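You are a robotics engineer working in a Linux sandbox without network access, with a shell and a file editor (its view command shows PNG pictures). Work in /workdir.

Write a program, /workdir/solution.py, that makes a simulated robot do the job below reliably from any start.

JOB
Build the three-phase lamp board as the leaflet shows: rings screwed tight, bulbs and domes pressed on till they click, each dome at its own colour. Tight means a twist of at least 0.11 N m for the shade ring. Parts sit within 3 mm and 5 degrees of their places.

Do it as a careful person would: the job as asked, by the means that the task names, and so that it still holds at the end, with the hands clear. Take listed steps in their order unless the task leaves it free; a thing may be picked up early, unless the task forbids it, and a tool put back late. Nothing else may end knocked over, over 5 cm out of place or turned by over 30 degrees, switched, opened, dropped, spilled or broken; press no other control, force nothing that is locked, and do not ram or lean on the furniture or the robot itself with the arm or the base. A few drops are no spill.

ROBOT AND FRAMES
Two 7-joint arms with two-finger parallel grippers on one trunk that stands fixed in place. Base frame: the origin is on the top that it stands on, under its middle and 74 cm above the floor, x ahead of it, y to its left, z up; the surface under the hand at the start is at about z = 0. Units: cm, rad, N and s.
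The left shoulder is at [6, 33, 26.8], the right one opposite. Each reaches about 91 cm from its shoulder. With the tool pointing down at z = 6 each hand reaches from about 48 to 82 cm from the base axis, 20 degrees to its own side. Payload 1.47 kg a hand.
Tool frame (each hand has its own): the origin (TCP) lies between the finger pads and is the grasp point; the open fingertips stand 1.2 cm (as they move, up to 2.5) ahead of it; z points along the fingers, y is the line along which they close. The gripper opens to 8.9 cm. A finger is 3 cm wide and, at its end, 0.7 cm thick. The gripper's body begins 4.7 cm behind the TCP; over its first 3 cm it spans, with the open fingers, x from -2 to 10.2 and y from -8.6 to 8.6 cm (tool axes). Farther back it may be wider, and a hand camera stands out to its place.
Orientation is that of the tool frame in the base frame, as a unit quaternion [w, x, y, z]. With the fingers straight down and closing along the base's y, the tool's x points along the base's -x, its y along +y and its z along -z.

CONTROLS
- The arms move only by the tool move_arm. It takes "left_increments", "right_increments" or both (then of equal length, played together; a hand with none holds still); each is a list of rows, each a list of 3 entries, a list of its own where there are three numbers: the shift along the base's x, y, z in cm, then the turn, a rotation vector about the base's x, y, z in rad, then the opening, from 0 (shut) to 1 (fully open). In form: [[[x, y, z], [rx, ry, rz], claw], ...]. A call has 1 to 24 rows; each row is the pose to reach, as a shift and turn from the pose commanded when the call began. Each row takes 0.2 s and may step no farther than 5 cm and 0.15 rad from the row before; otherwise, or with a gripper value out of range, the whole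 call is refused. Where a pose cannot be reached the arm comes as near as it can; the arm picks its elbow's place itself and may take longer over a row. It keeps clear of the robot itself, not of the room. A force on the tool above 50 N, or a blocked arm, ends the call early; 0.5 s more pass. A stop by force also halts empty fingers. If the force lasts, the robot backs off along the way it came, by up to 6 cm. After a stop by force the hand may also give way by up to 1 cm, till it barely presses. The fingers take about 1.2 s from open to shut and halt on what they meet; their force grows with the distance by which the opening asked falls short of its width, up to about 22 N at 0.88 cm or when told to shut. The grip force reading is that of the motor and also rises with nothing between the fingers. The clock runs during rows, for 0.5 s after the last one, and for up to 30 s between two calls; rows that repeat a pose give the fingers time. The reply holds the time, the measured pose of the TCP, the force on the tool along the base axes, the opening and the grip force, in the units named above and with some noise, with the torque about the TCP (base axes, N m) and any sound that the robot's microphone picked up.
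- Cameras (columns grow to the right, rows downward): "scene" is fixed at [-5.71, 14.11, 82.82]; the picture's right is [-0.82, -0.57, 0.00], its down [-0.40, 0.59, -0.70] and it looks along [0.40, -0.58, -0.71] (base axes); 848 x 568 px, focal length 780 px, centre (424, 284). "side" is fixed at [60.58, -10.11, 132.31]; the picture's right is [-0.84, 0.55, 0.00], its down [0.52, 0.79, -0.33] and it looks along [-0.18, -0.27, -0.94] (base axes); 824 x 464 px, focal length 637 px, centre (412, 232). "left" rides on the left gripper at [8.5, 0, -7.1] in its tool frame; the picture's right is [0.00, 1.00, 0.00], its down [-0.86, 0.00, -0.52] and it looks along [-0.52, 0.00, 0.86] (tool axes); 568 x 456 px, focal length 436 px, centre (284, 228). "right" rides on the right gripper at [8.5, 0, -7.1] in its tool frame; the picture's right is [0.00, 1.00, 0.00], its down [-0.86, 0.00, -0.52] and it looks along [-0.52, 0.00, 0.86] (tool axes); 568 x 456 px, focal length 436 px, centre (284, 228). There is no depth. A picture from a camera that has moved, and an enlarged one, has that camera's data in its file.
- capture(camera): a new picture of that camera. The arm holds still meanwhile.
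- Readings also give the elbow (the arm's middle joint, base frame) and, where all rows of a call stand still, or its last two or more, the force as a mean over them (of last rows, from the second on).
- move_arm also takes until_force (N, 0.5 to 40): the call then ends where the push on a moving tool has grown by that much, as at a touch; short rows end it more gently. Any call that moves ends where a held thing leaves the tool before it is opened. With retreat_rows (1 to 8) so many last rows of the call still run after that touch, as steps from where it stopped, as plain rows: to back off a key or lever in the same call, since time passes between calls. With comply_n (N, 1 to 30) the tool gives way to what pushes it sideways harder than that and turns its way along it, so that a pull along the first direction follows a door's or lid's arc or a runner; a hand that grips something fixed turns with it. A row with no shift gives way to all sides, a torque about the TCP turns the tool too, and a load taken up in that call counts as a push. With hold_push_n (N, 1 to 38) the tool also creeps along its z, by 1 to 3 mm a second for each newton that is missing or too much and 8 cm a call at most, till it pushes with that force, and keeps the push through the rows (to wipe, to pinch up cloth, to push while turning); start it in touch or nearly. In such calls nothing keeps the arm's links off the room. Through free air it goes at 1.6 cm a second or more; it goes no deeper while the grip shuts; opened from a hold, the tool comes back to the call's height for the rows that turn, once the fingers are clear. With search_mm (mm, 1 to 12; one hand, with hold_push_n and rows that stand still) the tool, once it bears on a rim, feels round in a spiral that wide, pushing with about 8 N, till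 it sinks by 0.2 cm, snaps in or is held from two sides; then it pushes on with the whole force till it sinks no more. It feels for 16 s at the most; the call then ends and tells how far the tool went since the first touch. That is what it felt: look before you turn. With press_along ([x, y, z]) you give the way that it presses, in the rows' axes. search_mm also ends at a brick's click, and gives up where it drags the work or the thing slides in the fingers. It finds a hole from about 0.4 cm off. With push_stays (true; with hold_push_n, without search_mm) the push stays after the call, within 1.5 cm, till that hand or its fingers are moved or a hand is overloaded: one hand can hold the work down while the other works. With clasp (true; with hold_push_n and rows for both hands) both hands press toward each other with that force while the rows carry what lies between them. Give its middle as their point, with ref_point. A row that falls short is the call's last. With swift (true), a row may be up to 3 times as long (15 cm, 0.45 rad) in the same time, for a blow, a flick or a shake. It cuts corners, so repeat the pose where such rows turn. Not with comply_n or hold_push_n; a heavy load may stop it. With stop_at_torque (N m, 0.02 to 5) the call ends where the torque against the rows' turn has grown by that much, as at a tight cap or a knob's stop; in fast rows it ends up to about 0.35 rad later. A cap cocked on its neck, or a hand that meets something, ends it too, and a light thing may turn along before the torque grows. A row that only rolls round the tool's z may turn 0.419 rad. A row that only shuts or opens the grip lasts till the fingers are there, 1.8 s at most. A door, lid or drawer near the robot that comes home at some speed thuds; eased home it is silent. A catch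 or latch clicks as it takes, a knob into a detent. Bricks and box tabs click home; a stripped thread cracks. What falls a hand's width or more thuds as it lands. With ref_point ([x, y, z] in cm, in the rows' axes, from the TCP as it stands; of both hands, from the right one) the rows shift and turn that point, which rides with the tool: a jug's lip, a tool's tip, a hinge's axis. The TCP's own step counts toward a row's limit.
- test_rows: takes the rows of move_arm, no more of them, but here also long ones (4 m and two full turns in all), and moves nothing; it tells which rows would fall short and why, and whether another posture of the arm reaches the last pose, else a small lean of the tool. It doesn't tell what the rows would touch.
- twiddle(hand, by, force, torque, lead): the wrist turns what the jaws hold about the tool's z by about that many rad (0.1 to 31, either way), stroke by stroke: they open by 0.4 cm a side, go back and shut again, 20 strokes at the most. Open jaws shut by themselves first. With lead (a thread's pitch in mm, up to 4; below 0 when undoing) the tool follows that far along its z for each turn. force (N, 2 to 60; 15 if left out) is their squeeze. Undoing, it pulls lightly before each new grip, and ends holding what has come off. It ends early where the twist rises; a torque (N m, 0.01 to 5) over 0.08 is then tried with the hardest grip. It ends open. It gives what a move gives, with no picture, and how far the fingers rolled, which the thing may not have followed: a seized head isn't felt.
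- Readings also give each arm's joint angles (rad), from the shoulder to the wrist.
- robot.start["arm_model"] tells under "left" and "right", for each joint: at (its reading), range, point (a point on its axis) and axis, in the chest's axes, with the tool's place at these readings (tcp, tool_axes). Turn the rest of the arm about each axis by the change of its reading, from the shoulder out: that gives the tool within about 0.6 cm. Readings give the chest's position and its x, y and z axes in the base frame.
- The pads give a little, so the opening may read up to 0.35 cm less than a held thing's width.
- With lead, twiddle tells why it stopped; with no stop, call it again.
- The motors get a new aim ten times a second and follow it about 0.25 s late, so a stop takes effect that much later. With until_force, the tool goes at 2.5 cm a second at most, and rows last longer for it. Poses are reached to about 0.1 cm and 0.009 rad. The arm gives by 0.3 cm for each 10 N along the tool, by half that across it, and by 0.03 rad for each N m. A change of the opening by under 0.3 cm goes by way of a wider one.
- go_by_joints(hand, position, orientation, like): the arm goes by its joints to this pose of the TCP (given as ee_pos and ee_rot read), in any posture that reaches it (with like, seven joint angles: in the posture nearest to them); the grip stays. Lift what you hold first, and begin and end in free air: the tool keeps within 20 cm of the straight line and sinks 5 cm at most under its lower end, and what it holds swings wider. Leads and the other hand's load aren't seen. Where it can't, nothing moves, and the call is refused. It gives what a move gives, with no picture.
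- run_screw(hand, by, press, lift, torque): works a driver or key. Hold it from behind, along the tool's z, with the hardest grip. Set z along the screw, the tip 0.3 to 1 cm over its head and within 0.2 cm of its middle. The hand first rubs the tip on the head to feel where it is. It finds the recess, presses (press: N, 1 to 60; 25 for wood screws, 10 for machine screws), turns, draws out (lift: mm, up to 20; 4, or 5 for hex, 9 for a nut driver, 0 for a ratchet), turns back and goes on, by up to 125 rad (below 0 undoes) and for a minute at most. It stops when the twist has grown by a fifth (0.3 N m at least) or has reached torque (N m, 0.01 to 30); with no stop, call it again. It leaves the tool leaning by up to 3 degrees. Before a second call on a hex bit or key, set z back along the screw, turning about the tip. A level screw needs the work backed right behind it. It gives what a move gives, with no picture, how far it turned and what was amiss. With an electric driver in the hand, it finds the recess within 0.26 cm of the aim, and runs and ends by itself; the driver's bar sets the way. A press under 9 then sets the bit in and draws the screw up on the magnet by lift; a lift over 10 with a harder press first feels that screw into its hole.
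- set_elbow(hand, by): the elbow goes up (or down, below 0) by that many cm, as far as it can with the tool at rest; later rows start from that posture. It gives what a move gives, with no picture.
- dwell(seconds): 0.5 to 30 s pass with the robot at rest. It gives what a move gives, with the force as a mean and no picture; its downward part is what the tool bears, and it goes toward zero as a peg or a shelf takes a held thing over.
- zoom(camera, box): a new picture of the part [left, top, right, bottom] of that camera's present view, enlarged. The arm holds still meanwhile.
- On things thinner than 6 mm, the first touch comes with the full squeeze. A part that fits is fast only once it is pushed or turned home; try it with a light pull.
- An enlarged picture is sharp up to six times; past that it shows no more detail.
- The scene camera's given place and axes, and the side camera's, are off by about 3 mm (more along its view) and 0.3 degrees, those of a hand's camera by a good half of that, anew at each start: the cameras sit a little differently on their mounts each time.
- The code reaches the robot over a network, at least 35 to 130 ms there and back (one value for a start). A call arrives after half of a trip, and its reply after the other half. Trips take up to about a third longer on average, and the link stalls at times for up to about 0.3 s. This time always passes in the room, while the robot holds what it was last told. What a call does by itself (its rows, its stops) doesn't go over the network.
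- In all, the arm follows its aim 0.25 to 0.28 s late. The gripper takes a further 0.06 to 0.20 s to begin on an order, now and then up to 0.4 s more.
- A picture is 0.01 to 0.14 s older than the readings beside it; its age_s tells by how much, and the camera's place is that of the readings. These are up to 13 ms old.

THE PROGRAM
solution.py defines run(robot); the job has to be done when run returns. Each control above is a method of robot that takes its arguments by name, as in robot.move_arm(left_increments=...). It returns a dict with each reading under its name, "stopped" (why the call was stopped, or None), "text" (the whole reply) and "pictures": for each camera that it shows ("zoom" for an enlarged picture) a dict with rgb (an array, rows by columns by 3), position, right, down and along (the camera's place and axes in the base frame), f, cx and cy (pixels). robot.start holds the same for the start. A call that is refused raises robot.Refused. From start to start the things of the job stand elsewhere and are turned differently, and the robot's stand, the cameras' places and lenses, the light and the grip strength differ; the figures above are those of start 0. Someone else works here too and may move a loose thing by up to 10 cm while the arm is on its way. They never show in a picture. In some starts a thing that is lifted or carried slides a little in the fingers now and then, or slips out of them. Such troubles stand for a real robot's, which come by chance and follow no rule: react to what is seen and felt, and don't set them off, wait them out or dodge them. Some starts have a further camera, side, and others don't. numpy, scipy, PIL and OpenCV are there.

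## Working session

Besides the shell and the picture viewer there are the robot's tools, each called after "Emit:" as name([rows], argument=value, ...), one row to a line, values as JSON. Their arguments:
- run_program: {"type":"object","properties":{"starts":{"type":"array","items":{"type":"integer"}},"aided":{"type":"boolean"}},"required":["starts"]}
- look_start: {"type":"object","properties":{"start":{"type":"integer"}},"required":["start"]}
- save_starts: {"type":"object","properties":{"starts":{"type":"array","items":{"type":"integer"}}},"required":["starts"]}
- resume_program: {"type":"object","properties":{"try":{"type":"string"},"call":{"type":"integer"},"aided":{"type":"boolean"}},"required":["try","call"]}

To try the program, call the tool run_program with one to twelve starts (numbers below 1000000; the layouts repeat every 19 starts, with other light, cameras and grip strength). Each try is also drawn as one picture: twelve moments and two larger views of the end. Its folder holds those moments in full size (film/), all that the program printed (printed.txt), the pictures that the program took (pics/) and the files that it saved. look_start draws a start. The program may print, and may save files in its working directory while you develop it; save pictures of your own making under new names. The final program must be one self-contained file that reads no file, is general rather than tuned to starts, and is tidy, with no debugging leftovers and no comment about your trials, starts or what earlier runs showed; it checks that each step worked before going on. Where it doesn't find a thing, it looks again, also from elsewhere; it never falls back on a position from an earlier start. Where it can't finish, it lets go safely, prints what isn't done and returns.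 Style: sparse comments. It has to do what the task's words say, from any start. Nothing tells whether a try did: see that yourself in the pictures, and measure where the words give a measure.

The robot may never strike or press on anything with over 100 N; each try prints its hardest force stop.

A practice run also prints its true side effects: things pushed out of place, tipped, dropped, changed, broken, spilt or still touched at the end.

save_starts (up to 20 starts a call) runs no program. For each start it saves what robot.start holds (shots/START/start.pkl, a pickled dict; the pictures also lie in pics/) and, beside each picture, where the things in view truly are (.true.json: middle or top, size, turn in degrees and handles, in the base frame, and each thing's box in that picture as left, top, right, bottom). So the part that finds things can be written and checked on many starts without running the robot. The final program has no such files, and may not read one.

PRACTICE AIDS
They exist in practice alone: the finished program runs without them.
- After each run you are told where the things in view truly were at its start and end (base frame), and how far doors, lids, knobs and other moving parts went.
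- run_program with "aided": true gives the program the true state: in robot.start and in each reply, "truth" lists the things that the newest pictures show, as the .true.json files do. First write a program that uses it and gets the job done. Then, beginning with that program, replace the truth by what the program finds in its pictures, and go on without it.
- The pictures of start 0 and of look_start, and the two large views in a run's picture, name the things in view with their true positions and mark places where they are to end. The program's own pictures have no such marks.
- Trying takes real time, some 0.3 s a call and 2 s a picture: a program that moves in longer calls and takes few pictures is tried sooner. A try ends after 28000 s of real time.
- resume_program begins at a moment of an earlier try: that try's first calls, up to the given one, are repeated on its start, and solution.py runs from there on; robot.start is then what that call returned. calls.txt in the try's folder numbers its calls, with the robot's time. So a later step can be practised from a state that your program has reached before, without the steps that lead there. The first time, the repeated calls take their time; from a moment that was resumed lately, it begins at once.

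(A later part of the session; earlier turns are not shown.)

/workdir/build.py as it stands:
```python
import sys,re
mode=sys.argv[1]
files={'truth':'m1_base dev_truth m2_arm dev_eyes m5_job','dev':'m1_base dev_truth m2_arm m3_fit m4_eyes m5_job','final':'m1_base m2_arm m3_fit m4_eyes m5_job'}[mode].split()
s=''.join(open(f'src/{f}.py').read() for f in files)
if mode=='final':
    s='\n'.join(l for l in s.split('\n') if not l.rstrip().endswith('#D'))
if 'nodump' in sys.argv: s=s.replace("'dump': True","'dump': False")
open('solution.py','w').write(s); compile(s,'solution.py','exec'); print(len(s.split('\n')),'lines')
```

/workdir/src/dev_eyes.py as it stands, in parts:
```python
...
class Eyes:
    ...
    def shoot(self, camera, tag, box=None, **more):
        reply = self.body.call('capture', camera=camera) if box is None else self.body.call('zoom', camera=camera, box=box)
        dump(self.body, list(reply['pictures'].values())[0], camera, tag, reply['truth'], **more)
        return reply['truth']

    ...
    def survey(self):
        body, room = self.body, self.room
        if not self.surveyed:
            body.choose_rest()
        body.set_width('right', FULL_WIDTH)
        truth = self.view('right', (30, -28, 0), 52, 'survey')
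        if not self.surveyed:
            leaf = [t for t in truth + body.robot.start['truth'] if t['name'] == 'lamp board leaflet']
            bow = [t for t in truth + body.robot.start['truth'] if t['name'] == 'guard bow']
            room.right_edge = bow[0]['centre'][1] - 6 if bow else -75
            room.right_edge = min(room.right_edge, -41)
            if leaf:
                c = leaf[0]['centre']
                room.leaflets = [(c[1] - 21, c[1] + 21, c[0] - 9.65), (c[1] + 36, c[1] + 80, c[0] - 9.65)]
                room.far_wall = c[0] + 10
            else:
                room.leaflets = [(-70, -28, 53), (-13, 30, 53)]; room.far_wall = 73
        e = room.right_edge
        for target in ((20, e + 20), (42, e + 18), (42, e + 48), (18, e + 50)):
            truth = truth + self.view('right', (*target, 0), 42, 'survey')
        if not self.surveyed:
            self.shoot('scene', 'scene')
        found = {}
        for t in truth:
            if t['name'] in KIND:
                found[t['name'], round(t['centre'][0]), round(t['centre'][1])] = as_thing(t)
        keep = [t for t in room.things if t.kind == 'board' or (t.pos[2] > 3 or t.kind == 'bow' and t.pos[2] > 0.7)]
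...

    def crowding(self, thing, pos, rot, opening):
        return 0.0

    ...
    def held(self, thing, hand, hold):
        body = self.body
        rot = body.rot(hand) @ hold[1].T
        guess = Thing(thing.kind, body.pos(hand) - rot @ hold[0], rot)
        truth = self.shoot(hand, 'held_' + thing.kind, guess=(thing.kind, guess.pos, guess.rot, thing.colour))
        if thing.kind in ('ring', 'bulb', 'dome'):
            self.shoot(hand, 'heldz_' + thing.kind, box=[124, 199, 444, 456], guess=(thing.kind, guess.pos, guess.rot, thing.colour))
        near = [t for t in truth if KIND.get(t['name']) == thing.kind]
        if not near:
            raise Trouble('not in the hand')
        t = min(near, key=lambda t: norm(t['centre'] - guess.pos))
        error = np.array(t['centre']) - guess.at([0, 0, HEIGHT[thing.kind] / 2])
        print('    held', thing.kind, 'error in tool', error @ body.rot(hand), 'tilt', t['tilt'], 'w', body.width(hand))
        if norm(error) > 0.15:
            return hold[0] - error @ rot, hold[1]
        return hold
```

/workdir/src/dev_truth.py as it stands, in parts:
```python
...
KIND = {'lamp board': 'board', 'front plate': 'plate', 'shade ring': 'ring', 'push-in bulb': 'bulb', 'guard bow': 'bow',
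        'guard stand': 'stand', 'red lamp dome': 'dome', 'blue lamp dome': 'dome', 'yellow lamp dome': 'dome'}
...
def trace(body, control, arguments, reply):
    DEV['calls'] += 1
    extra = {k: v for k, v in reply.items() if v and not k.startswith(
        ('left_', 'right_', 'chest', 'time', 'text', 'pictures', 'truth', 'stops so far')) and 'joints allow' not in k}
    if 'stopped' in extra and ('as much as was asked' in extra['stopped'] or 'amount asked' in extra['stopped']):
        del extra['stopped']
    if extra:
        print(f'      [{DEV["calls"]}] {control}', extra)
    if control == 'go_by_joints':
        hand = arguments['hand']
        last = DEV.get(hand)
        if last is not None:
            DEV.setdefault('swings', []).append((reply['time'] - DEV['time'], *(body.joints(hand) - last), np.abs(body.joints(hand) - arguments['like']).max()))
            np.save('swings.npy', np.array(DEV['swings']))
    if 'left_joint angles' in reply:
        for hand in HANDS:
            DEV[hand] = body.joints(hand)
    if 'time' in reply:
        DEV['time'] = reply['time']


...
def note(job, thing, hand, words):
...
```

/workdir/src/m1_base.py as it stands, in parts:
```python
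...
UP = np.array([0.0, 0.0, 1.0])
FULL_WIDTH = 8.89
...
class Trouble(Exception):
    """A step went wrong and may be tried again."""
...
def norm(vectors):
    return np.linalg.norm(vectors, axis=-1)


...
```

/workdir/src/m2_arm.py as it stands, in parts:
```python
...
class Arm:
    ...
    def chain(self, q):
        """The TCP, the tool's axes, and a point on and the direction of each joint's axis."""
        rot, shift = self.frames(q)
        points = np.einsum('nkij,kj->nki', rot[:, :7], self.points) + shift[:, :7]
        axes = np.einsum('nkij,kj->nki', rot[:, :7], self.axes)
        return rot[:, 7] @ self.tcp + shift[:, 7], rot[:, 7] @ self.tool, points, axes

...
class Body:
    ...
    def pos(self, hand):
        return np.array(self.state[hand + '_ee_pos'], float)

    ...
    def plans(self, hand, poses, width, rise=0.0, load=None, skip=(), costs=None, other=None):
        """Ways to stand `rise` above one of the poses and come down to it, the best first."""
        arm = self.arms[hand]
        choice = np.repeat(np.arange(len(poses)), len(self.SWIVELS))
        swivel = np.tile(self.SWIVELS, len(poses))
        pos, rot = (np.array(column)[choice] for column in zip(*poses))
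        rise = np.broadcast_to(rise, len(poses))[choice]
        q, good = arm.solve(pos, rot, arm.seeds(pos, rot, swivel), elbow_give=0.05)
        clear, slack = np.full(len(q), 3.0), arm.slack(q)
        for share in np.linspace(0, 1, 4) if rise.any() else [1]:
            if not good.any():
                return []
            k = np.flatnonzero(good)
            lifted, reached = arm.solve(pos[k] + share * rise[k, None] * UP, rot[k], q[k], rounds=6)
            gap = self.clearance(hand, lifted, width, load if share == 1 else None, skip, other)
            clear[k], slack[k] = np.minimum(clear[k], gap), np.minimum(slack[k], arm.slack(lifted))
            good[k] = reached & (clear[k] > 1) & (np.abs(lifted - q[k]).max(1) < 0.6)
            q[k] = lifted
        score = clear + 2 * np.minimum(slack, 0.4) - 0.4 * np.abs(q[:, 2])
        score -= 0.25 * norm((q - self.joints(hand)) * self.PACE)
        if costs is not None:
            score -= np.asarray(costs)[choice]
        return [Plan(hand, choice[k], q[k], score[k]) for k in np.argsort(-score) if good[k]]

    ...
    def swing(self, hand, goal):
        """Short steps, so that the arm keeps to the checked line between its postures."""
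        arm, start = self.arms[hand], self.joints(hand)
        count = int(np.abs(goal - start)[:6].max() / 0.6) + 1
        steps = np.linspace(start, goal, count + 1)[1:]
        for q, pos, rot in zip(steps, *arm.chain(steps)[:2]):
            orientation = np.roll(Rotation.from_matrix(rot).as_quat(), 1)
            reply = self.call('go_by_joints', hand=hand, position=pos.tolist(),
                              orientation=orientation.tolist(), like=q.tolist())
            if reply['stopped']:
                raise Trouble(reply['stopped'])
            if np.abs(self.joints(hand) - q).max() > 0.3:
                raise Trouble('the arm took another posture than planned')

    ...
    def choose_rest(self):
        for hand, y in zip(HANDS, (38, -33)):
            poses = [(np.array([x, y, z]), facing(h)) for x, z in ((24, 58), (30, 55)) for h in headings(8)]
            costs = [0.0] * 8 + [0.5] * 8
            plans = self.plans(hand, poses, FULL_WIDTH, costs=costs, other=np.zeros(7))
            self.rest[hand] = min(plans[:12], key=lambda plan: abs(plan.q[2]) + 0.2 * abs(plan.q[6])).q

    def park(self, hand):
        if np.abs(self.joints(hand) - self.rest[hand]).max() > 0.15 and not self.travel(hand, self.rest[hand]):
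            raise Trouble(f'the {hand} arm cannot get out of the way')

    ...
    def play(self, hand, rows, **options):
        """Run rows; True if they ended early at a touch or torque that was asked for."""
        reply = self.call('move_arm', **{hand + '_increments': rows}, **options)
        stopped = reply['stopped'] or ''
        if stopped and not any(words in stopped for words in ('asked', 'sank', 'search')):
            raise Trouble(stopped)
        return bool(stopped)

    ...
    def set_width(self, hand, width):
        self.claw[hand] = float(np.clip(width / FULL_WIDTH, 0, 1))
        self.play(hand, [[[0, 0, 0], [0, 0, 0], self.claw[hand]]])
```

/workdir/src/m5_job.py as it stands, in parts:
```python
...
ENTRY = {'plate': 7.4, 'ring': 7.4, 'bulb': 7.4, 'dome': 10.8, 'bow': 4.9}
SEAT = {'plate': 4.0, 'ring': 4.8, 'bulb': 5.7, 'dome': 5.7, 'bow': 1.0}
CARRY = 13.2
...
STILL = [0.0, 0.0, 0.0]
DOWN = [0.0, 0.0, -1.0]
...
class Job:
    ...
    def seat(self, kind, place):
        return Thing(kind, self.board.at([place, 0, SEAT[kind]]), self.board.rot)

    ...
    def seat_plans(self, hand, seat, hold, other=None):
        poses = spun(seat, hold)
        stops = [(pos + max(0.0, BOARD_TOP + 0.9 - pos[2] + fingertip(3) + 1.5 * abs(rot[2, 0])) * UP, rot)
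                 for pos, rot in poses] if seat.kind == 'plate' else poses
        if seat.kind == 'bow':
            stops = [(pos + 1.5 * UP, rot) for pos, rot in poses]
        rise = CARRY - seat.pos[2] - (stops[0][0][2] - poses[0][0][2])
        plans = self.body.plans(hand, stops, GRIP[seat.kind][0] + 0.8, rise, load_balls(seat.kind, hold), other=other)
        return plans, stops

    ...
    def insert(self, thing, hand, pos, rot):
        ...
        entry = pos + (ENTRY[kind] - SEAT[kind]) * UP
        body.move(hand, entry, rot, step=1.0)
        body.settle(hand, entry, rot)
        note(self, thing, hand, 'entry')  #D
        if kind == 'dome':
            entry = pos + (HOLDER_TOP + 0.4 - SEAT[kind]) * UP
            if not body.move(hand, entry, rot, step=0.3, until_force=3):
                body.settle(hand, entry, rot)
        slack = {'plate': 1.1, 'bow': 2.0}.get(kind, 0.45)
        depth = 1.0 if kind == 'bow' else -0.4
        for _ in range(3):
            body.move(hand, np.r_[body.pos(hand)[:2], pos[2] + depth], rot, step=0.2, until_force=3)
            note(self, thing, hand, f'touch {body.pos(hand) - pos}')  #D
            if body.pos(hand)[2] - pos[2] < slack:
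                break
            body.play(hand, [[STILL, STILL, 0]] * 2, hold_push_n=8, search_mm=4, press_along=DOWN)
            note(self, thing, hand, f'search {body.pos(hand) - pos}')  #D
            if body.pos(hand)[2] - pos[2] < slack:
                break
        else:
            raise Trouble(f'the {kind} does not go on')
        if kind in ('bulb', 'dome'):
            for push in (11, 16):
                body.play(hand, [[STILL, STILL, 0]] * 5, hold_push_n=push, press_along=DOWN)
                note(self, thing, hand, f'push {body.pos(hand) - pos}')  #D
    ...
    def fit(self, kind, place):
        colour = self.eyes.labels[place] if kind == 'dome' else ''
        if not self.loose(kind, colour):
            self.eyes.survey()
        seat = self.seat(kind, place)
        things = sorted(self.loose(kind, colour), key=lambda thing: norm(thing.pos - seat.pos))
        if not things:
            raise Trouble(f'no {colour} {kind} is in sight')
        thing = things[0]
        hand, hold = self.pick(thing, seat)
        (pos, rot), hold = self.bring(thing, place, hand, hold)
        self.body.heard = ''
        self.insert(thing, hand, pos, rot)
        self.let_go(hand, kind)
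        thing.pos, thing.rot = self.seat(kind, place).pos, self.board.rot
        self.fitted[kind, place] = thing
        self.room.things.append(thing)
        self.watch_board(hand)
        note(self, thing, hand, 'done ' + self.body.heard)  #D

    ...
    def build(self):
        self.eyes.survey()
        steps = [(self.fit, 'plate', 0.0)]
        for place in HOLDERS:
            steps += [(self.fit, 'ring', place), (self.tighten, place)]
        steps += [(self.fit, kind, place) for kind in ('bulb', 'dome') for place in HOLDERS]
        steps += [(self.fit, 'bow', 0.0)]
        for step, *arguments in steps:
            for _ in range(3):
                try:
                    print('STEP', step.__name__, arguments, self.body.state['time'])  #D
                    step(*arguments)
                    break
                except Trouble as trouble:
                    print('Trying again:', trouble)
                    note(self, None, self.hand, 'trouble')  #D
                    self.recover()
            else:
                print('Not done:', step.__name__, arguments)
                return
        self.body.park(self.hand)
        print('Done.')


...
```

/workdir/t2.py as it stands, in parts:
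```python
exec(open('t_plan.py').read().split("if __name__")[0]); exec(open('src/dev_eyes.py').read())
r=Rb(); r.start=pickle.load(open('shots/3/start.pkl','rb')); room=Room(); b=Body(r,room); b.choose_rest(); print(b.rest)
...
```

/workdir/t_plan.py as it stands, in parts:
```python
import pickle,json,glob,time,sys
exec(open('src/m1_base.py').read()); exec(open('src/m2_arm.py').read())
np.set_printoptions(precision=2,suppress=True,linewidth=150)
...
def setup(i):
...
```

```bash
cd /workdir && python3 - <<'EOF'
import re
p='src/m2_arm.py'; s=open(p).read()
s=s.replace("""        count = int(np.abs(goal - start)[:6].max() / 0.6) + 1
""","""        elbow = arm.chain(np.linspace(start, goal, 9))[2][:, 3, 2]
        count = int(max(np.abs(goal - start)[:6].max() / 0.6, 8 * np.abs(np.diff(elbow)).max() / 6)) + 1
""")
s=s.replace("""        score = clear + 2 * np.minimum(slack, 0.4) - 0.4 * np.abs(q[:, 2])
""","""        score = clear + 2 * np.minimum(slack, 0.4) - 0.4 * np.abs(q[:, 2]) + 2.5 * np.minimum(q[:, 1] + 0.9, 0)
""")
open(p,'w').write(s)
from t_plan import *
rows=[]
for i in range(19):
    b,room=setup(i); rows.append((list(map(float,b.pos('right')[:2])),room.right_edge,tuple(round(float(v),1) for v in room.leaflets[0])))
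p='src/dev_eyes.py'; s=open(p).read()
a=s.index("        if not self.surveyed:\n            body.choose_rest()"); b_=s.index("        e = room.right_edge")
s=s[:a]+"""        if not self.surveyed:
            _, room.right_edge, leaf = min(LAYOUTS, key=lambda row: norm(body.pos('right')[:2] - row[0]))
            room.leaflets = [leaf, (leaf[1] + 15, leaf[1] + 60, leaf[2])]
            room.far_wall = leaf[2] + 19.5
            body.choose_rest()
        body.set_width('right', FULL_WIDTH)
        truth = []
"""+s[b_:]
s=s.replace("((20, e + 20), (42, e + 18), (42, e + 48), (18, e + 50))","((22, e + 20), (42, e + 18), (42, e + 48), (20, e + 50))")
s="LAYOUTS = "+repr(rows)+"\n"+s
open(p,'w').write(s); print(*rows,sep='\n')
EOF
python3 build.py truth
```

```text
([34.95, -48.53], -77, (-71.0, -28.0, 53.7))
([38.14, -26.2], -42, (-35.5, 6.5, 48.8))
([34.79, -30.53], -47, (-40.5, 1.5, 53.8))
([44.42, -36.12], -47, (-40.5, 1.5, 53.8))
([36.23, -51.83], -57, (-50.5, -8.5, 53.8))
([41.16, -21.17], -42, (-35.5, 6.5, 53.8))
([38.98, -24.93], -42, (-34.6, 7.4, 48.8))
([41.54, -41.35], -47, (-41.0, 2.0, 53.7))
([35.79, -29.34], -47, (-41.0, 2.0, 53.7))
([35.87, -29.23], -52, (-46.0, -3.0, 53.7))
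([34.75, -30.58], -47, (-41.0, 2.0, 53.7))
([36.94, -27.88], -47, (-36.0, 6.0, 47.6))
([33.28, -20.63], -47, (-41.0, 2.0, 53.7))
([39.67, -23.79], -42, (-35.2, 6.8, 48.2))
([40.37, -22.65], -42, (-35.5, 6.5, 48.8))
([35.59, -51.01], -57, (-47.0, -5.0, 52.4))
([38.95, -24.95], -42, (-27.9, 14.1, 46.6))
([43.93, -35.76], -47, (-39.5, 2.5, 53.9))
([43.72, -32.78], -47, (-42.1, -0.1, 53.0))
976 lines
```

Emit:
run_program(starts=[3], aided=true)

```text
start 3: the program ran to its end; ended at 815 s after 612 calls; force stops 0; side effects: none; picture: runs/022_start3/film.png
truly, at the start (base frame, cm): lamp board middle [35.1, -22.0, 3.5], turned -94.0 degrees; front plate middle [19.7, -18.5, 1.4], turned -87.0 degrees; guard bow middle [34.2, -40.5, 6.6], turned -10.0 degrees; shade ring middle [12.5, -7.6, 0.6], turned -9.0 degrees; push-in bulb middle [50.7, -12.7, 2.3], turned -117.0 degrees; red lamp dome middle [40.2, 8.6, 2.9], turned 128.0 degrees; shade ring middle [28.1, -1.8, 0.6], turned 53.0 degrees; push-in bulb middle [50.5, -18.1, 2.3], turned -95.0 degrees; yellow lamp dome middle [55.0, 8.1, 2.9], turned -153.0 degrees; shade ring middle [46.1, 1.2, 0.6], turned -117.0 degrees; push-in bulb middle [43.2, -22.2, 2.3], turned 180.0 degrees; blue lamp dome middle [22.3, 5.1, 2.9], turned -99.0 degrees; guard stand middle [34.2, -40.5, 1.8], turned -10.0 degrees; lamp board leaflet middle [63.4, -19.5, 13.3], turned -90.0 degrees; bulb block middle [45.6, -17.3, 0.7], turned -85.0 degrees; fan regulator middle [45.0, 24.3, 2.0], turned -90.0 degrees
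truly, at the end (base frame, cm): lamp board middle [35.4, -22.2, 3.5], turned -99.0 degrees; front plate middle [35.4, -22.1, 4.2], turned -98.0 degrees; guard bow middle [35.4, -22.2, 7.7], turned 81.0 degrees; shade ring middle [34.5, -28.1, 5.0], turned -38.0 degrees; push-in bulb middle [34.5, -28.1, 8.0], turned -129.0 degrees; red lamp dome middle [36.3, -16.3, 8.6], turned 96.0 degrees; shade ring middle [36.3, -16.3, 5.0], turned 24.0 degrees; push-in bulb middle [35.4, -22.2, 8.0], turned -114.0 degrees; yellow lamp dome middle [35.4, -22.2, 8.6], turned -152.0 degrees; shade ring middle [35.4, -22.2, 5.0], turned -172.0 degrees; push-in bulb middle [36.3, -16.3, 8.0], turned 171.0 degrees; blue lamp dome middle [34.5, -28.1, 8.6], turned -107.0 degrees
.01 w=3.32 z=10.14 [([35.5, -22.3, 8.6], -151.0, 0, 5.7), ([35.5, -22.3, 3.5], -98.0, 0, 0.0)]
    [510] done            snap       F=[0.4, 0.2, 0.0] Mz=0.01 w=4.34 z=17.21 [([35.5, -22.3, 8.6], -151.0, 0, 5.7), ([35.5, -22.3, 3.5], -98.0, 0, 0.0)]
STEP fit ['dome', 6.0] 716.0
  grasp dome [22.3   5.1   0.05] left 3.4 [0.   0.   4.45] [ 1.04 -0.44  0.    2.62 -0.    0.96 -1.21]
    held dome error in tool [-0.07 -0.05 -0.02] tilt 0 w 3.37
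    held dome error in tool [-0.02 -0.03  0.05] tilt 0 w 3.37
    [534] entry F=[-0.4, -0.6, 0.0] Mz=0.02 w=3.31 z=15.21 [([34.7, -28.3, 13.7], -107.0, 0, 10.8), ([35.5, -22.3, 3.5], -98.0, 0, 0.0)]
      [536] move_arm {'stopped in row 4 (left hand)': "the force on the tool changed by as much as was asked; the commanded pose now lies on the row's line, as far along as the tool got"}
    [537] touch [0.09 0.04 1.35] F=[0.3, 0.2, 0.2] Mz=0.0 w=3.31 z=11.43 [([34.8, -28.2, 9.9], -107.0, 0, 7.0), ([35.5, -22.3, 3.5], -98.0, 0, 0.0)]
      [538] move_arm {'stopped': 'stopped in row 2 (left hand): it sank and bears again, or is held from two sides; the commanded pose is now the measured one', 'the left tool went since the first touch': [-0.34, 0.17, -1.28], 'heard': 'snap', 'stopped in row 2 (left hand)': 'it sank and bears again, or is held from two sides; the commanded pose is now the measured one'}
    [539] search [-0.22  0.12  0.03] F=[-0.7, -0.4, 0.5] Mz=0.0 w=3.31 z=10.11 [([34.5, -28.1, 8.6], -107.0, 0, 5.7), ([35.4, -22.2, 3.5], -99.0, 0, 0.0)]
    [541] push [-0.21  0.11  0.03] F=[-2.9, 6.6, 12.2] Mz=0.06 w=3.31 z=10.11 [([34.5, -28.1, 8.6], -107.0, 0, 5.7), ([35.4, -22.2, 3.5], -99.0, 0, 0.0)]
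    [547] done      snap       F=[-0.3, 0.1, 0.0] Mz=0.02 w=4.31 z=17.12 [([34.5, -28.1, 8.6], -107.0, 0, 5.7), ([35.4, -22.2, 3.5], -99.0, 0, 0.0)]
STEP fit ['bow', 0.0] 757.2
  grasp bow [ 34.2  -40.5    0.45] right 3.3 [ 0.   0.  13.1] [-0.76 -0.71  0.39  2.5   0.26  1.32 -0.35]
    held bow error in tool [ 0.02 -0.02  0.06] tilt 0 w 1.39
    held bow error in tool [ 0.08 -0.06  0.07] tilt 0 w 1.39
    [581] entry F=[-0.2, -0.2, -0.5] Mz=-0.02 w=1.39 z=18.25 [([35.3, -22.1, 11.1], 81.0, 0, 4.9), ([35.4, -22.2, 3.5], -99.0, 0, 0.0)]
    [583] touch [-0.03  0.05  1.08] F=[0.6, -0.4, -0.1] Mz=0.06 w=1.39 z=15.36 [([35.4, -22.1, 8.2], 81.0, 0, 2.0), ([35.4, -22.2, 3.5], -99.0, 0, 0.0)]
    [588] done         F=[-0.2, 0.0, 0.0] Mz=0.03 w=2.36 z=27.5 [([35.4, -22.2, 7.7], 81.0, 0, 1.5), ([35.4, -22.2, 3.5], -99.0, 0, 0.0)]
Done.
```

```bash
cd /workdir && cut -c1-230 runs/022_start3/printed.txt | head -130; ls runs/022_start3 | wc -l; du -sh runs/022_start3
```

```text
  survey -47 [(-40.5, 1.5, 53.8), (16.5, 61.5, 53.8)] [('board', array([ 35.1, -22. ,   0. ])), ('plate', array([ 19.7, -18.5,   1.2])), ('bow', array([ 34.2 , -40.5 ,   0.45])), ('ring', array([12.5, -7.6,  0. ])), ('bulb', array
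STEP fit ['plate', 0.0] 24.1
  grasp plate [ 19.7 -18.5   1.2] left 2.8 [0.   0.   1.71] [ 1.31  0.29 -0.    1.91  0.    0.95 -0.21]
    held plate error in tool [ 0.    0.   -0.02] tilt 0 w 5.58
    held plate error in tool [ 0.05  0.06 -0.02] tilt 0 w 5.58
    [52] entry F=[-0.8, -1.0, -0.4] Mz=-0.02 w=5.58 z=9.04 [([35.2, -22.0, 7.4], -94.0, 0, 7.1), ([35.1, -22.0, 3.5], -94.0, 0, 0.0)]
      [53] move_arm {'stopped in row 10 (left hand)': "the force on the tool changed by as much as was asked; the commanded pose now lies on the row's line, as far along as the tool got"}
    [54] touch [0.06 0.09 1.74] F=[-0.4, 0.4, 1.1] Mz=0.02 w=5.58 z=7.49 [([35.2, -21.9, 5.8], -94.0, 1, 5.5), ([35.1, -22.0, 3.5], -94.0, 0, 0.0)]
      [55] move_arm {'stopped': 'stopped in row 2 (left hand): it sank and bears again, or is held from two sides; the commanded pose is now the measured one', 'the left tool went since the first touch': [-0.05, 0.07, -1.27], 'sto
    [56] search [0.03 0.1  0.43] F=[-0.9, 0.1, 0.3] Mz=0.01 w=5.58 z=6.18 [([35.1, -21.9, 4.5], -94.0, 1, 4.1), ([35.1, -21.9, 3.5], -94.0, 0, 0.0)]
    [61] done          F=[0.6, -1.1, -0.2] Mz=0.0 w=6.65 z=15.39 [([35.1, -21.9, 4.2], -94.0, 0, 4.0), ([35.1, -21.9, 3.5], -94.0, 0, 0.0)]
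STEP fit ['ring', -6.0] 85.4
  grasp ring [28.1 -1.8  0. ] left 3.6 [0.   0.   2.64] [ 1.01 -0.1  -0.    2.36 -0.    0.88 -0.43]
    held ring error in tool [ 0.03 -0.03 -0.03] tilt 0 w 3.83
    held ring error in tool [0.07 0.01 0.01] tilt 0 w 3.83
    [85] entry F=[-0.8, -0.7, 0.1] Mz=-0.02 w=3.83 z=10.11 [([35.6, -16.0, 8.0], 41.0, 0, 7.4), ([35.1, -21.9, 3.5], -94.0, 0, 0.0)]
      [86] move_arm {'stopped in row 11 (left hand)': "the force on the tool changed by as much as was asked; the commanded pose now lies on the row's line, as far along as the tool got"}
    [87] touch [ 0.19 -0.14  0.92] F=[-0.4, 0.1, 0.3] Mz=0.01 w=3.83 z=8.44 [([35.7, -16.1, 6.3], 41.0, 0, 5.7), ([35.1, -21.9, 3.5], -94.0, 0, 0.0)]
      [88] move_arm {'stopped': 'stopped in row 2 (left hand): it sank and bears again, or is held from two sides; the commanded pose is now the measured one', 'the left tool went since the first touch': [-0.26, 0.31, -0.9], 'stop
    [89] search [-0.1   0.21  0.01] F=[-0.3, 0.4, -1.0] Mz=-0.01 w=3.83 z=7.53 [([35.4, -15.8, 5.4], 41.0, 0, 4.8), ([35.0, -21.8, 3.5], -94.0, 0, 0.0)]
    [94] done             F=[0.0, -0.7, -0.7] Mz=-0.02 w=4.98 z=15.84 [([35.4, -15.8, 5.4], 41.0, 0, 4.8), ([35.0, -21.8, 3.5], -94.0, 0, 0.0)]
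STEP tighten [-6.0] 121.3
    [102] stroke 1.9 False F=[-1.5, 3.5, 7.8] Mz=-0.02 w=3.9 z=7.11 [([35.4, -15.8, 5.3], -68.0, 0, 4.7), ([35.0, -21.8, 3.5], -94.0, 0, 0.0)]
    [108] stroke 3.8 False F=[-2.3, 3.1, 7.1] Mz=0.03 w=4.03 z=7.2 [([35.4, -15.9, 5.3], -177.0, 0, 4.7), ([35.0, -21.9, 3.5], -94.0, 0, 0.0)]
    [113] stroke 5.7 False F=[1.2, 0.0, 6.0] Mz=0.02 w=3.96 z=6.94 [([35.4, -15.9, 5.2], 74.0, 0, 4.6), ([35.0, -21.9, 3.5], -94.0, 0, 0.0)]
    [120] stroke 7.6 False F=[-0.5, 0.1, 6.3] Mz=-0.04 w=3.91 z=7.2 [([35.4, -15.9, 5.2], -36.0, 0, 4.6), ([35.0, -21.9, 3.5], -94.0, 0, 0.0)]
    [126] stroke 9.5 False F=[0.7, -2.3, 7.1] Mz=0.01 w=3.97 z=7.15 [([35.4, -15.9, 5.1], -144.0, 0, 4.5), ([35.0, -21.9, 3.5], -94.0, 0, 0.0)]
    [134] stroke 11.4 False F=[-1.0, 1.3, 5.4] Mz=-0.01 w=3.89 z=7.24 [([35.4, -15.9, 5.0], 108.0, 0, 4.4), ([35.0, -21.9, 3.5], -94.0, 0, 0.0)]
      [139] move_arm {'stopped in row 17 (left hand)': 'the torque grew by the amount asked; the commanded pose is now the measured one'}
    [140] stroke 12.6 True F=[-1.7, 1.4, 1.7] Mz=-0.11 w=3.97 z=7.29 [([35.4, -15.9, 5.0], 37.0, 0, 4.4), ([35.0, -21.9, 3.5], -94.0, 0, 0.0)]
     snug 0.05 [ 35.45 -15.96   7.27] 3.87
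     snug 0.13 [ 35.44 -16.01   7.24] 3.87
     snug 0.22 [ 35.44 -16.02   7.24] 3.84
     snug 0.37 [ 35.43 -16.04   7.23] 3.89
    [148] tight 12.6 F=[-3.4, 3.9, 10.7] Mz=0.37 w=3.89 z=7.23 [([35.4, -15.9, 5.0], 29.0, 0, 4.4), ([35.1, -21.9, 3.5], -94.0, 0, 0.0)]
STEP fit ['ring', 0.0] 225.2
  grasp ring [46.1  1.2  0. ] left 3.7 [0.   0.   2.64] [ 0.67  0.21 -0.    1.99  0.    0.94 -0.85]
    held ring error in tool [ 0.01 -0.01 -0.04] tilt 0 w 4.01
    held ring error in tool [-0.02  0.04 -0.07] tilt 0 w 3.85
    [174] entry F=[0.3, 0.0, 0.5] Mz=-0.01 w=3.85 z=10.15 [([35.0, -21.8, 8.2], -154.0, 0, 7.6), ([35.0, -21.9, 3.5], -94.0, 0, 0.0)]
      [175] move_arm {'stopped in row 12 (left hand)': "the force on the tool changed by as much as was asked; the commanded pose now lies on the row's line, as far along as the tool got"}
    [176] touch [-0.02  0.01  0.82] F=[0.5, -0.5, 0.3] Mz=-0.01 w=3.85 z=8.29 [([35.0, -21.9, 6.3], -154.0, 0, 5.7), ([35.0, -21.9, 3.5], -94.0, 0, 0.0)]
      [177] move_arm {'the left tool went since the first touch': [0.1, 0.08, -0.04]}
    [178] search [ 0.09  0.12 -0.12] F=[-0.5, 3.3, 6.9] Mz=0.01 w=3.85 z=7.35 [([35.1, -21.8, 5.4], -155.0, 0, 4.8), ([35.1, -21.8, 3.5], -96.0, 0, 0.0)]
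    [183] done             F=[0.5, -0.4, -0.2] Mz=0.01 w=5.03 z=15.58 [([35.1, -21.8, 5.4], -155.0, 0, 4.8), ([35.1, -21.8, 3.5], -96.0, 0, 0.0)]
STEP tighten [0.0] 271.2
    [195] stroke 1.9 False F=[-1.6, 0.6, 5.2] Mz=-0.04 w=3.92 z=7.22 [([35.1, -21.8, 5.3], 98.0, 0, 4.7), ([35.1, -21.8, 3.5], -96.0, 0, 0.0)]
    [201] stroke 3.8 False F=[-1.6, 2.9, 5.0] Mz=0.0 w=3.96 z=7.12 [([35.1, -21.8, 5.3], -11.0, 0, 4.7), ([35.1, -21.8, 3.5], -96.0, 0, 0.0)]
    [207] stroke 5.7 False F=[0.5, 0.2, 5.7] Mz=0.01 w=3.99 z=7.13 [([35.1, -21.8, 5.2], -120.0, 0, 4.6), ([35.1, -21.8, 3.5], -96.0, 0, 0.0)]
    [213] stroke 7.6 False F=[-0.7, 1.7, 7.3] Mz=0.03 w=3.8 z=7.21 [([35.2, -21.8, 5.2], 131.0, 0, 4.6), ([35.2, -21.8, 3.5], -96.0, 0, 0.0)]
    [220] stroke 9.5 False F=[0.4, 3.5, 5.8] Mz=0.0 w=4.01 z=7.11 [([35.1, -21.8, 5.1], 23.0, 0, 4.5), ([35.1, -21.8, 3.5], -96.0, 0, 0.0)]
    [226] stroke 11.4 False F=[-1.9, 5.7, 8.9] Mz=0.02 w=3.94 z=7.21 [([35.1, -21.8, 5.0], -85.0, 0, 4.4), ([35.1, -21.8, 3.5], -96.0, 0, 0.0)]
      [232] move_arm {'stopped in row 18 (left hand)': 'the torque grew by the amount asked; the commanded pose is now the measured one'}
    [233] stroke 12.7 True F=[-0.6, -0.3, 0.6] Mz=-0.1 w=3.86 z=7.22 [([35.1, -21.8, 5.0], -164.0, 0, 4.4), ([35.1, -21.8, 3.5], -96.0, 0, 0.0)]
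     snug 0.22 [ 35.18 -21.84   7.26] 3.99
     snug 0.12 [ 35.18 -21.92   7.22] 3.94
     snug 0.13 [ 35.15 -21.96   7.18] 3.94
     snug -0.03 [ 35.13 -21.94   7.15] 3.92
     snug 0.06 [ 35.12 -21.96   7.12] 3.88
     snug 0.23 [ 35.11 -21.97   7.11] 3.88
     snug 0.45 [ 35.11 -21.96   7.1 ] 3.84
    [244] tight 12.7 F=[-1.4, 1.4, 9.1] Mz=0.45 w=3.84 z=7.1 [([35.2, -21.9, 5.0], -169.0, 0, 4.4), ([35.2, -21.9, 3.5], -96.0, 0, 0.0)]
STEP fit ['ring', 6.0] 382.6
  grasp ring [12.5 -7.6  0. ] left 3.5 [0.   0.   2.64] [ 1.41 -0.1  -0.    2.37 -0.    0.88 -1.62]
    held ring error in tool [0.1  0.03 0.01] tilt 0 w 3.84
    held ring error in tool [ 0.03  0.01 -0.01] tilt 0 w 3.84
    [272] entry F=[0.6, -0.5, -0.3] Mz=0.0 w=3.84 z=9.94 [([34.5, -27.9, 8.0], -21.0, 0, 7.4), ([35.2, -21.9, 3.5], -96.0, 0, 0.0)]
      [273] move_arm {'stopped in row 10 (left hand)': "the force on the tool changed by as much as was asked; the commanded pose now lies on the row's line, as far along as the tool got"}
    [274] touch [ 0.07 -0.01  0.85] F=[0.2, 0.0, -0.3] Mz=0.0 w=3.84 z=8.21 [([34.5, -27.9, 6.3], -21.0, 0, 5.6), ([35.2, -21.9, 3.5], -96.0, 0, 0.0)]
      [275] move_arm {'the left tool went since the first touch': [-0.04, -0.02, -0.07]}
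    [276] search [-0.01 -0.02 -0.07] F=[4.1, -0.8, 6.3] Mz=-0.28 w=3.84 z=7.29 [([34.5, -27.9, 5.4], -20.0, 0, 4.8), ([35.4, -21.9, 3.5], -98.0, 0, 0.0)]
    [281] done            F=[-0.1, 0.0, -0.9] Mz=0.01 w=5.01 z=15.08 [([34.5, -27.9, 5.4], -21.0, 0, 4.8), ([35.4, -21.9, 3.5], -98.0, 0, 0.0)]
STEP tighten [6.0] 434.1
    [291] stroke 1.9 False F=[-1.1, 2.9, 4.9] Mz=0.01 w=4.01 z=7.31 [([34.6, -27.9, 5.3], -129.0, 0, 4.7), ([35.4, -22.0, 3.5], -98.0, 0, 0.0)]
    [297] stroke 3.8 False F=[-1.3, 2.6, 7.5] Mz=0.01 w=3.81 z=7.15 [([34.6, -27.9, 5.3], 122.0, 0, 4.7), ([35.4, -22.0, 3.5], -98.0, 0, 0.0)]
    [303] stroke 5.7 False F=[0.8, 1.5, 5.9] Mz=0.02 w=3.97 z=7.19 [([34.5, -27.9, 5.2], 13.0, 0, 4.6), ([35.4, -21.9, 3.5], -98.0, 0, 0.0)]
    [309] stroke 7.6 False F=[-0.1, 1.3, 5.5] Mz=0.02 w=3.97 z=7.21 [([34.5, -27.9, 5.2], -95.0, 0, 4.6), ([35.4, -22.0, 3.5], -98.0, 0, 0.0)]
    [316] stroke 9.5 False F=[-2.6, 1.0, 5.1] Mz=0.04 w=3.89 z=7.19 [([34.6, -27.9, 5.1], 155.0, 0, 4.5), ([35.4, -22.0, 3.5], -98.0, 0, 0.0)]
    [322] stroke 11.4 False F=[-3.1, 3.3, 7.2] Mz=0.02 w=4.01 z=7.19 [([34.6, -28.0, 5.0], 47.0, 0, 4.4), ([35.4, -22.0, 3.5], -98.0, 0, 0.0)]
      [327] move_arm {'stopped in row 19 (left hand)': 'the torque grew by the amount asked; the commanded pose is now the measured one'}
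    [328] stroke 12.8 True F=[1.5, 0.5, 0.6] Mz=-0.1 w=3.91 z=7.2 [([34.5, -27.9, 5.0], -30.0, 0, 4.4), ([35.4, -22.0, 3.5], -98.0, 0, 0.0)]
     snug 0.17 [ 34.54 -27.95   7.22] 3.95
     snug 0.3 [ 34.55 -27.95   7.22] 3.95
     snug 0.37 [ 34.55 -27.95   7.21] 3.95
    [336] tight 12.8 F=[-2.0, 3.2, 9.3] Mz=0.37 w=3.95 z=7.21 [([34.6, -28.0, 5.0], -37.0, 0, 4.4), ([35.4, -22.0, 3.5], -98.0, 0, 0.0)]
STEP fit ['bulb', -6.0] 543.6
  grasp bulb [ 43.2 -22.2   0. ] left 3.6 [0.  0.  4.8] [ 0.98  0.76 -0.    1.09  0.    1.3  -2.16]
    held bulb error in tool [0.05 0.02 0.  ] tilt 0 w 2.08
    held bulb error in tool [ 0.    0.   -0.03] tilt 0 w 2.08
    [361] entry F=[-0.6, 0.2, 0.0] Mz=0.02 w=2.08 z=11.95 [([36.2, -16.0, 9.7], 171.0, 0, 7.3), ([35.4, -22.0, 3.5], -98.0, 0, 0.0)]
      [362] move_arm {'heard': 'snap', 'stopped in row 11 (left hand)': "the force on the tool changed by as much as was asked; the commanded pose now lies on the row's line, as far along as the tool got"}
    [363] touch [-0.06  0.05  0.01] F=[0.6, -1.2, -1.2] Mz=-0.01 w=2.08 z=10.34 [([36.2, -16.0, 8.0], 172.0, 0, 5.7), ([35.3, -21.9, 3.5], -98.0, 0, 0.0)]
    [365] push [ 0.04 -0.14  0.03] F=[-2.3, 4.7, 12.0] Mz=0.05 w=2.08 z=10.36 [([36.3, -16.2, 8.0], 172.0, 0, 5.7), ([35.4, -22.1, 3.5], -98.0, 0, 0.0)]
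    [371] done       snap       F=[0.8, -0.2, -0.9] Mz=-0.02 w=3.08 z=17.42 [([36.3, -16.2, 8.0], 172.0, 0, 5.7), ([35.4, -22.1, 3.5], -98.0, 0, 0.0)]
STEP fit ['bulb', 0.0] 575.2
  grasp bulb [ 50.5 -18.1   0. ] left 3.6 [0.  0.  4.8] [ 0.85  0.82 -0.    0.98  0.    1.34 -2.11]
    held bulb error in tool [ 0.01  0.03 -0.01] tilt 0 w 2.03
    held bulb error in tool [-0.06  0.01 -0.03] tilt 0 w 2.03
    [393] entry F=[-0.1, -0.3, -1.2] Mz=0.02 w=2.03 z=12.22 [([35.3, -22.1, 9.8], -113.0, 0, 7.4), ([35.4, -22.1, 3.5], -98.0, 0, 0.0)]
      [394] move_arm {'heard': 'snap', 'stopped in row 11 (left hand)': "the force on the tool changed by as much as was asked; the commanded pose now lies on the row's line, as far along as the tool got"}
    [395] touch [0.04 0.01 0.02] F=[-0.5, -2.1, -1.3] Mz=-0.03 w=2.03 z=10.51 [([35.4, -22.1, 8.0], -113.0, 0, 5.7), ([35.4, -22.1, 3.5], -98.0, 0, 0.0)]
    [397] push [ 0.09 -0.1  -0.  ] F=[-2.6, 4.2, 10.9] Mz=0.01 w=2.03 z=10.49 [([35.5, -22.2, 8.0], -113.0, 0, 5.7), ([35.5, -22.2, 3.5], -98.0, 0, 0.0)]
    [403] done       snap       F=[0.4, -0.6, -0.3] Mz=0.02 w=3.12 z=17.48 [([35.5, -22.2, 8.0], -113.0, 0, 5.7), ([35.5, -22.2, 3.5], -98.0, 0, 0.0)]
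STEP fit ['bulb', 6.0] 606.0
  grasp bulb [ 50.7 -12.7   0. ] left 3.7 [0.  0.  4.8] [ 0.8   0.63 -0.    1.3   0.    1.21 -2.29]
    held bulb error in tool [ 0.06  0.01 -0.04] tilt 0 w 2.1
    held bulb error in tool [ 0.09 -0.07 -0.04] tilt 0 w 2.1
    [422] entry F=[0.1, -0.2, 0.0] Mz=-0.04 w=2.1 z=12.14 [([34.6, -28.1, 9.7], -129.0, 0, 7.4), ([35.5, -22.2, 3.5], -98.0, 0, 0.0)]
      [423] move_arm {'stopped in row 5 (left hand)': "the force on the tool changed by as much as was asked; the commanded pose now lies on the row's line, as far along as the tool got"}
    [424] touch [ 0.05 -0.06  1.17] F=[-0.6, 0.4, -0.7] Mz=-0.03 w=2.1 z=11.63 [([34.7, -28.2, 9.2], -129.0, 0, 6.9), ([35.5, -22.2, 3.5], -98.0, 0, 0.0)]
      [425] move_arm {'stopped': 'stopped in row 2 (left hand): it sank and bears again, or is held from two sides; the commanded pose is now the measured one', 'the left tool went since the first touch': [-0.02, 0.07, -1.11], 'he
    [426] search [ 0.03 -0.05  0.03] F=[-0.1, -0.9, 0.7] Mz=0.01 w=2.1 z=10.49 [([34.7, -28.2, 8.0], -129.0, 0, 5.7), ([35.5, -22.2, 3.5], -98.0, 0, 0.0)]
    [428] push [ 0.04 -0.07  0.03] F=[-2.8, 5.8, 11.3] Mz=-0.01 w=2.1 z=10.49 [([34.7, -28.2, 8.0], -129.0, 0, 5.7), ([35.5, -22.2, 3.5], -98.0, 0, 0.0)]
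    [434] done      snap       F=[-0.2, -0.1, -0.4] Mz=-0.02 w=3.05 z=17.48 [([34.7, -28.2, 8.0], -129.0, 0, 5.7), ([35.5, -22.2, 3.5], -98.0, 0, 0.0)]
STEP fit ['dome', -6.0] 635.4
  grasp dome [40.2   8.6   0.05] left 3.4 [0.   0.   4.45] [ 0.62 -0.1  -0.    2.31 -0.    0.93 -2.12]
    held dome error in tool [-0.    0.06  0.04] tilt 0 w 3.24
    held dome error in tool [ 0.03 -0.01  0.02] tilt 0 w 3.24
    [458] entry F=[-0.5, 0.2, -0.1] Mz=-0.02 w=3.24 z=15.4 [([36.4, -16.2, 13.6], 97.0, 1, 10.7), ([35.5, -22.2, 3.5], -98.0, 0, 0.0)]
      [463] move_arm {'heard': 'snap', 'stopped in row 11 (left hand)': "the force on the tool changed by as much as was asked; the commanded pose now lies on the row's line, as far along as the tool got"}
    [464] touch [ 0.04 -0.03  0.07] F=[-0.7, 0.0, -1.2] Mz=0.02 w=3.24 z=10.34 [([36.4, -16.3, 8.6], 97.0, 0, 5.7), ([35.5, -22.2, 3.5], -98.0, 0, 0.0)]
    [466] push [ 0.05 -0.05  0.06] F=[-4.5, 4.8, 10.1] Mz=-0.03 w=3.24 z=10.33 [([36.4, -16.3, 8.6], 97.0, 0, 5.7), ([35.5, -22.2, 3.5], -98.0, 0, 0.0)]
    [472] done           snap       F=[-0.4, 0.7, -0.9] Mz=0.01 w=4.35 z=17.47 [([36.4, -16.3, 8.6], 97.0, 0, 5.7), ([35.5, -22.3, 3.5], -98.0, 0, 0.0)]
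STEP fit ['dome', 0.0] 677.2
  grasp dome [55.    8.1   0.05] left 3.7 [0.   0.   4.45] [ 0.47  0.31 -0.    1.79  0.    1.04 -1.68]
    held dome error in tool [-0.   -0.05 -0.03] tilt 0 w 3.32
    held dome error in tool [ 0.02 -0.12 -0.03] tilt 0 w 3.32
    [493] entry F=[-1.0, -0.3, -0.2] Mz=-0.02 w=3.32 z=15.33 [([35.5, -22.3, 13.8], -152.0, 0, 10.9), ([35.5, -22.3, 3.5], -98.0, 0, 0.0)]
      [499] move_arm {'stopped in row 4 (left hand)': "the force on the tool changed by as much as was asked; the commanded pose now lies on the row's line, as far along as the tool got"}
    [500] touch [-0.02  0.01  1.26] F=[0.5, -0.8, 0.3] Mz=0.02 w=3.32 z=11.39 [([35.5, -22.3, 9.8], -151.0, 0, 7.0), ([35.5, -22.3, 3.5], -98.0, 0, 0.0)]
121
90M	runs/022_start3
```

View /workdir/runs/022_start3/film.png

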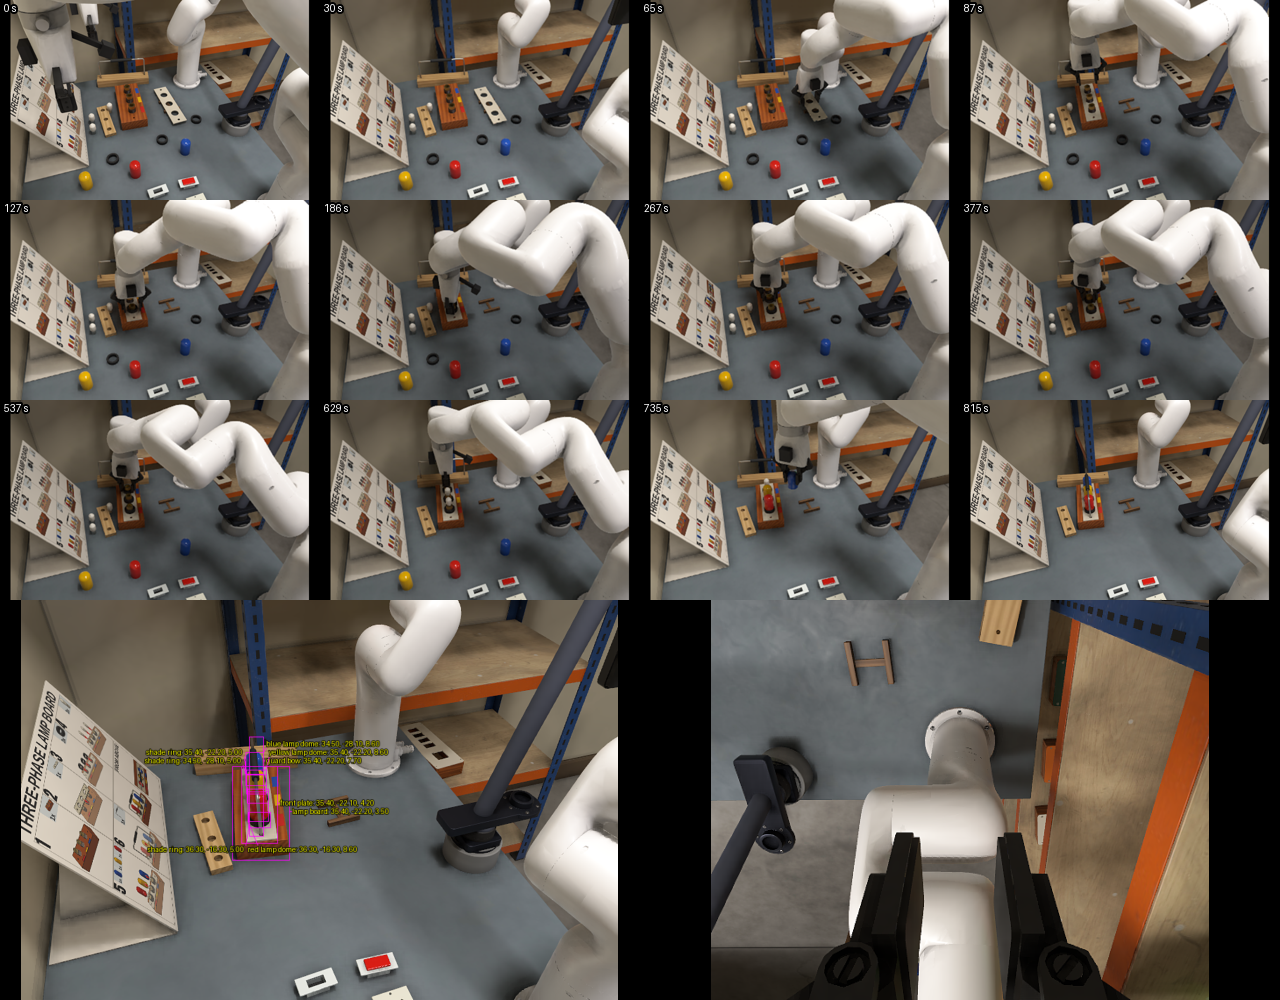

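```bash
cd /workdir && python3 - <<'EOF'
p='src/m5_job.py'; s=open(p).read()
s=s.replace("'dome': 5.7, 'bow': 1.0}","'dome': 5.7, 'bow': 1.5}")
s=s.replace("""        slack = {'plate': 1.1, 'bow': 2.0}.get(kind, 0.45)
        depth = 1.0 if kind == 'bow' else -0.4
""","""        slack = {'plate': 1.1, 'bow': 1.2}.get(kind, 0.45)
        depth = -0.4
""")
s=s.replace("""            body.play(hand, [[STILL, STILL, 0]] * 2, hold_push_n=8, search_mm=4, press_along=DOWN)
""","""            body.play(hand, [[STILL, STILL, 0]] * 6, hold_push_n=8, press_along=DOWN)
            note(self, thing, hand, f'push8 {body.pos(hand) - pos}')  #D
            if body.pos(hand)[2] - pos[2] < slack:
                break
            body.play(hand, [[STILL, STILL, 0]] * 2, hold_push_n=8, search_mm=4, press_along=DOWN)
""")
s=s.replace("""        if seat.kind == 'bow':
            stops = [(pos + 1.5 * UP, rot) for pos, rot in poses]
""","")
s=s.replace("""        self.eyes.survey()
        steps = [(""","""        self.eyes.survey()
        self.eyes.side_looks()  #D
        steps = [(""")
s=s.replace("""        self.body.park(self.hand)
        print('Done.')""","""        self.body.park(self.hand)
        self.eyes.side_looks()  #D
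        print('Done.')""")
open(p,'w').write(s)
p='src/dev_truth.py'; s=open(p).read()
s=s.replace("""    if extra:
        print""","""    extra = {k: v for k, v in extra.items() if not k.startswith('stopped in row')}
    if extra:
        print""")
open(p,'w').write(s)
p='src/dev_eyes.py'; s=open(p).read()
s=s.replace("""    def crowding(""","""    def side_looks(self):
        pass

    def crowding(""")
s=s.replace("""        near = [t for t in truth if KIND.get(t['name']) == thing.kind]
        if not near:
            raise Trouble('not in the hand')""","""        if thing.kind == 'bow':
            self.shoot('left', 'bowleft', guess=(thing.kind, guess.pos, guess.rot, thing.colour))
            self.shoot('scene', 'bowscene', guess=(thing.kind, guess.pos, guess.rot, thing.colour))
        near = [t for t in truth if KIND.get(t['name']) == thing.kind]
        if not near:
            raise Trouble('not in the hand')""")
s=s.replace("""        if norm(error) > 0.15:""","""        if norm(error) > 2.5:
            raise Trouble('not in the hand')
        if norm(error) > 0.15:""")
open(p,'w').write(s)
EOF
python3 build.py truth
```

```text
989 lines
```

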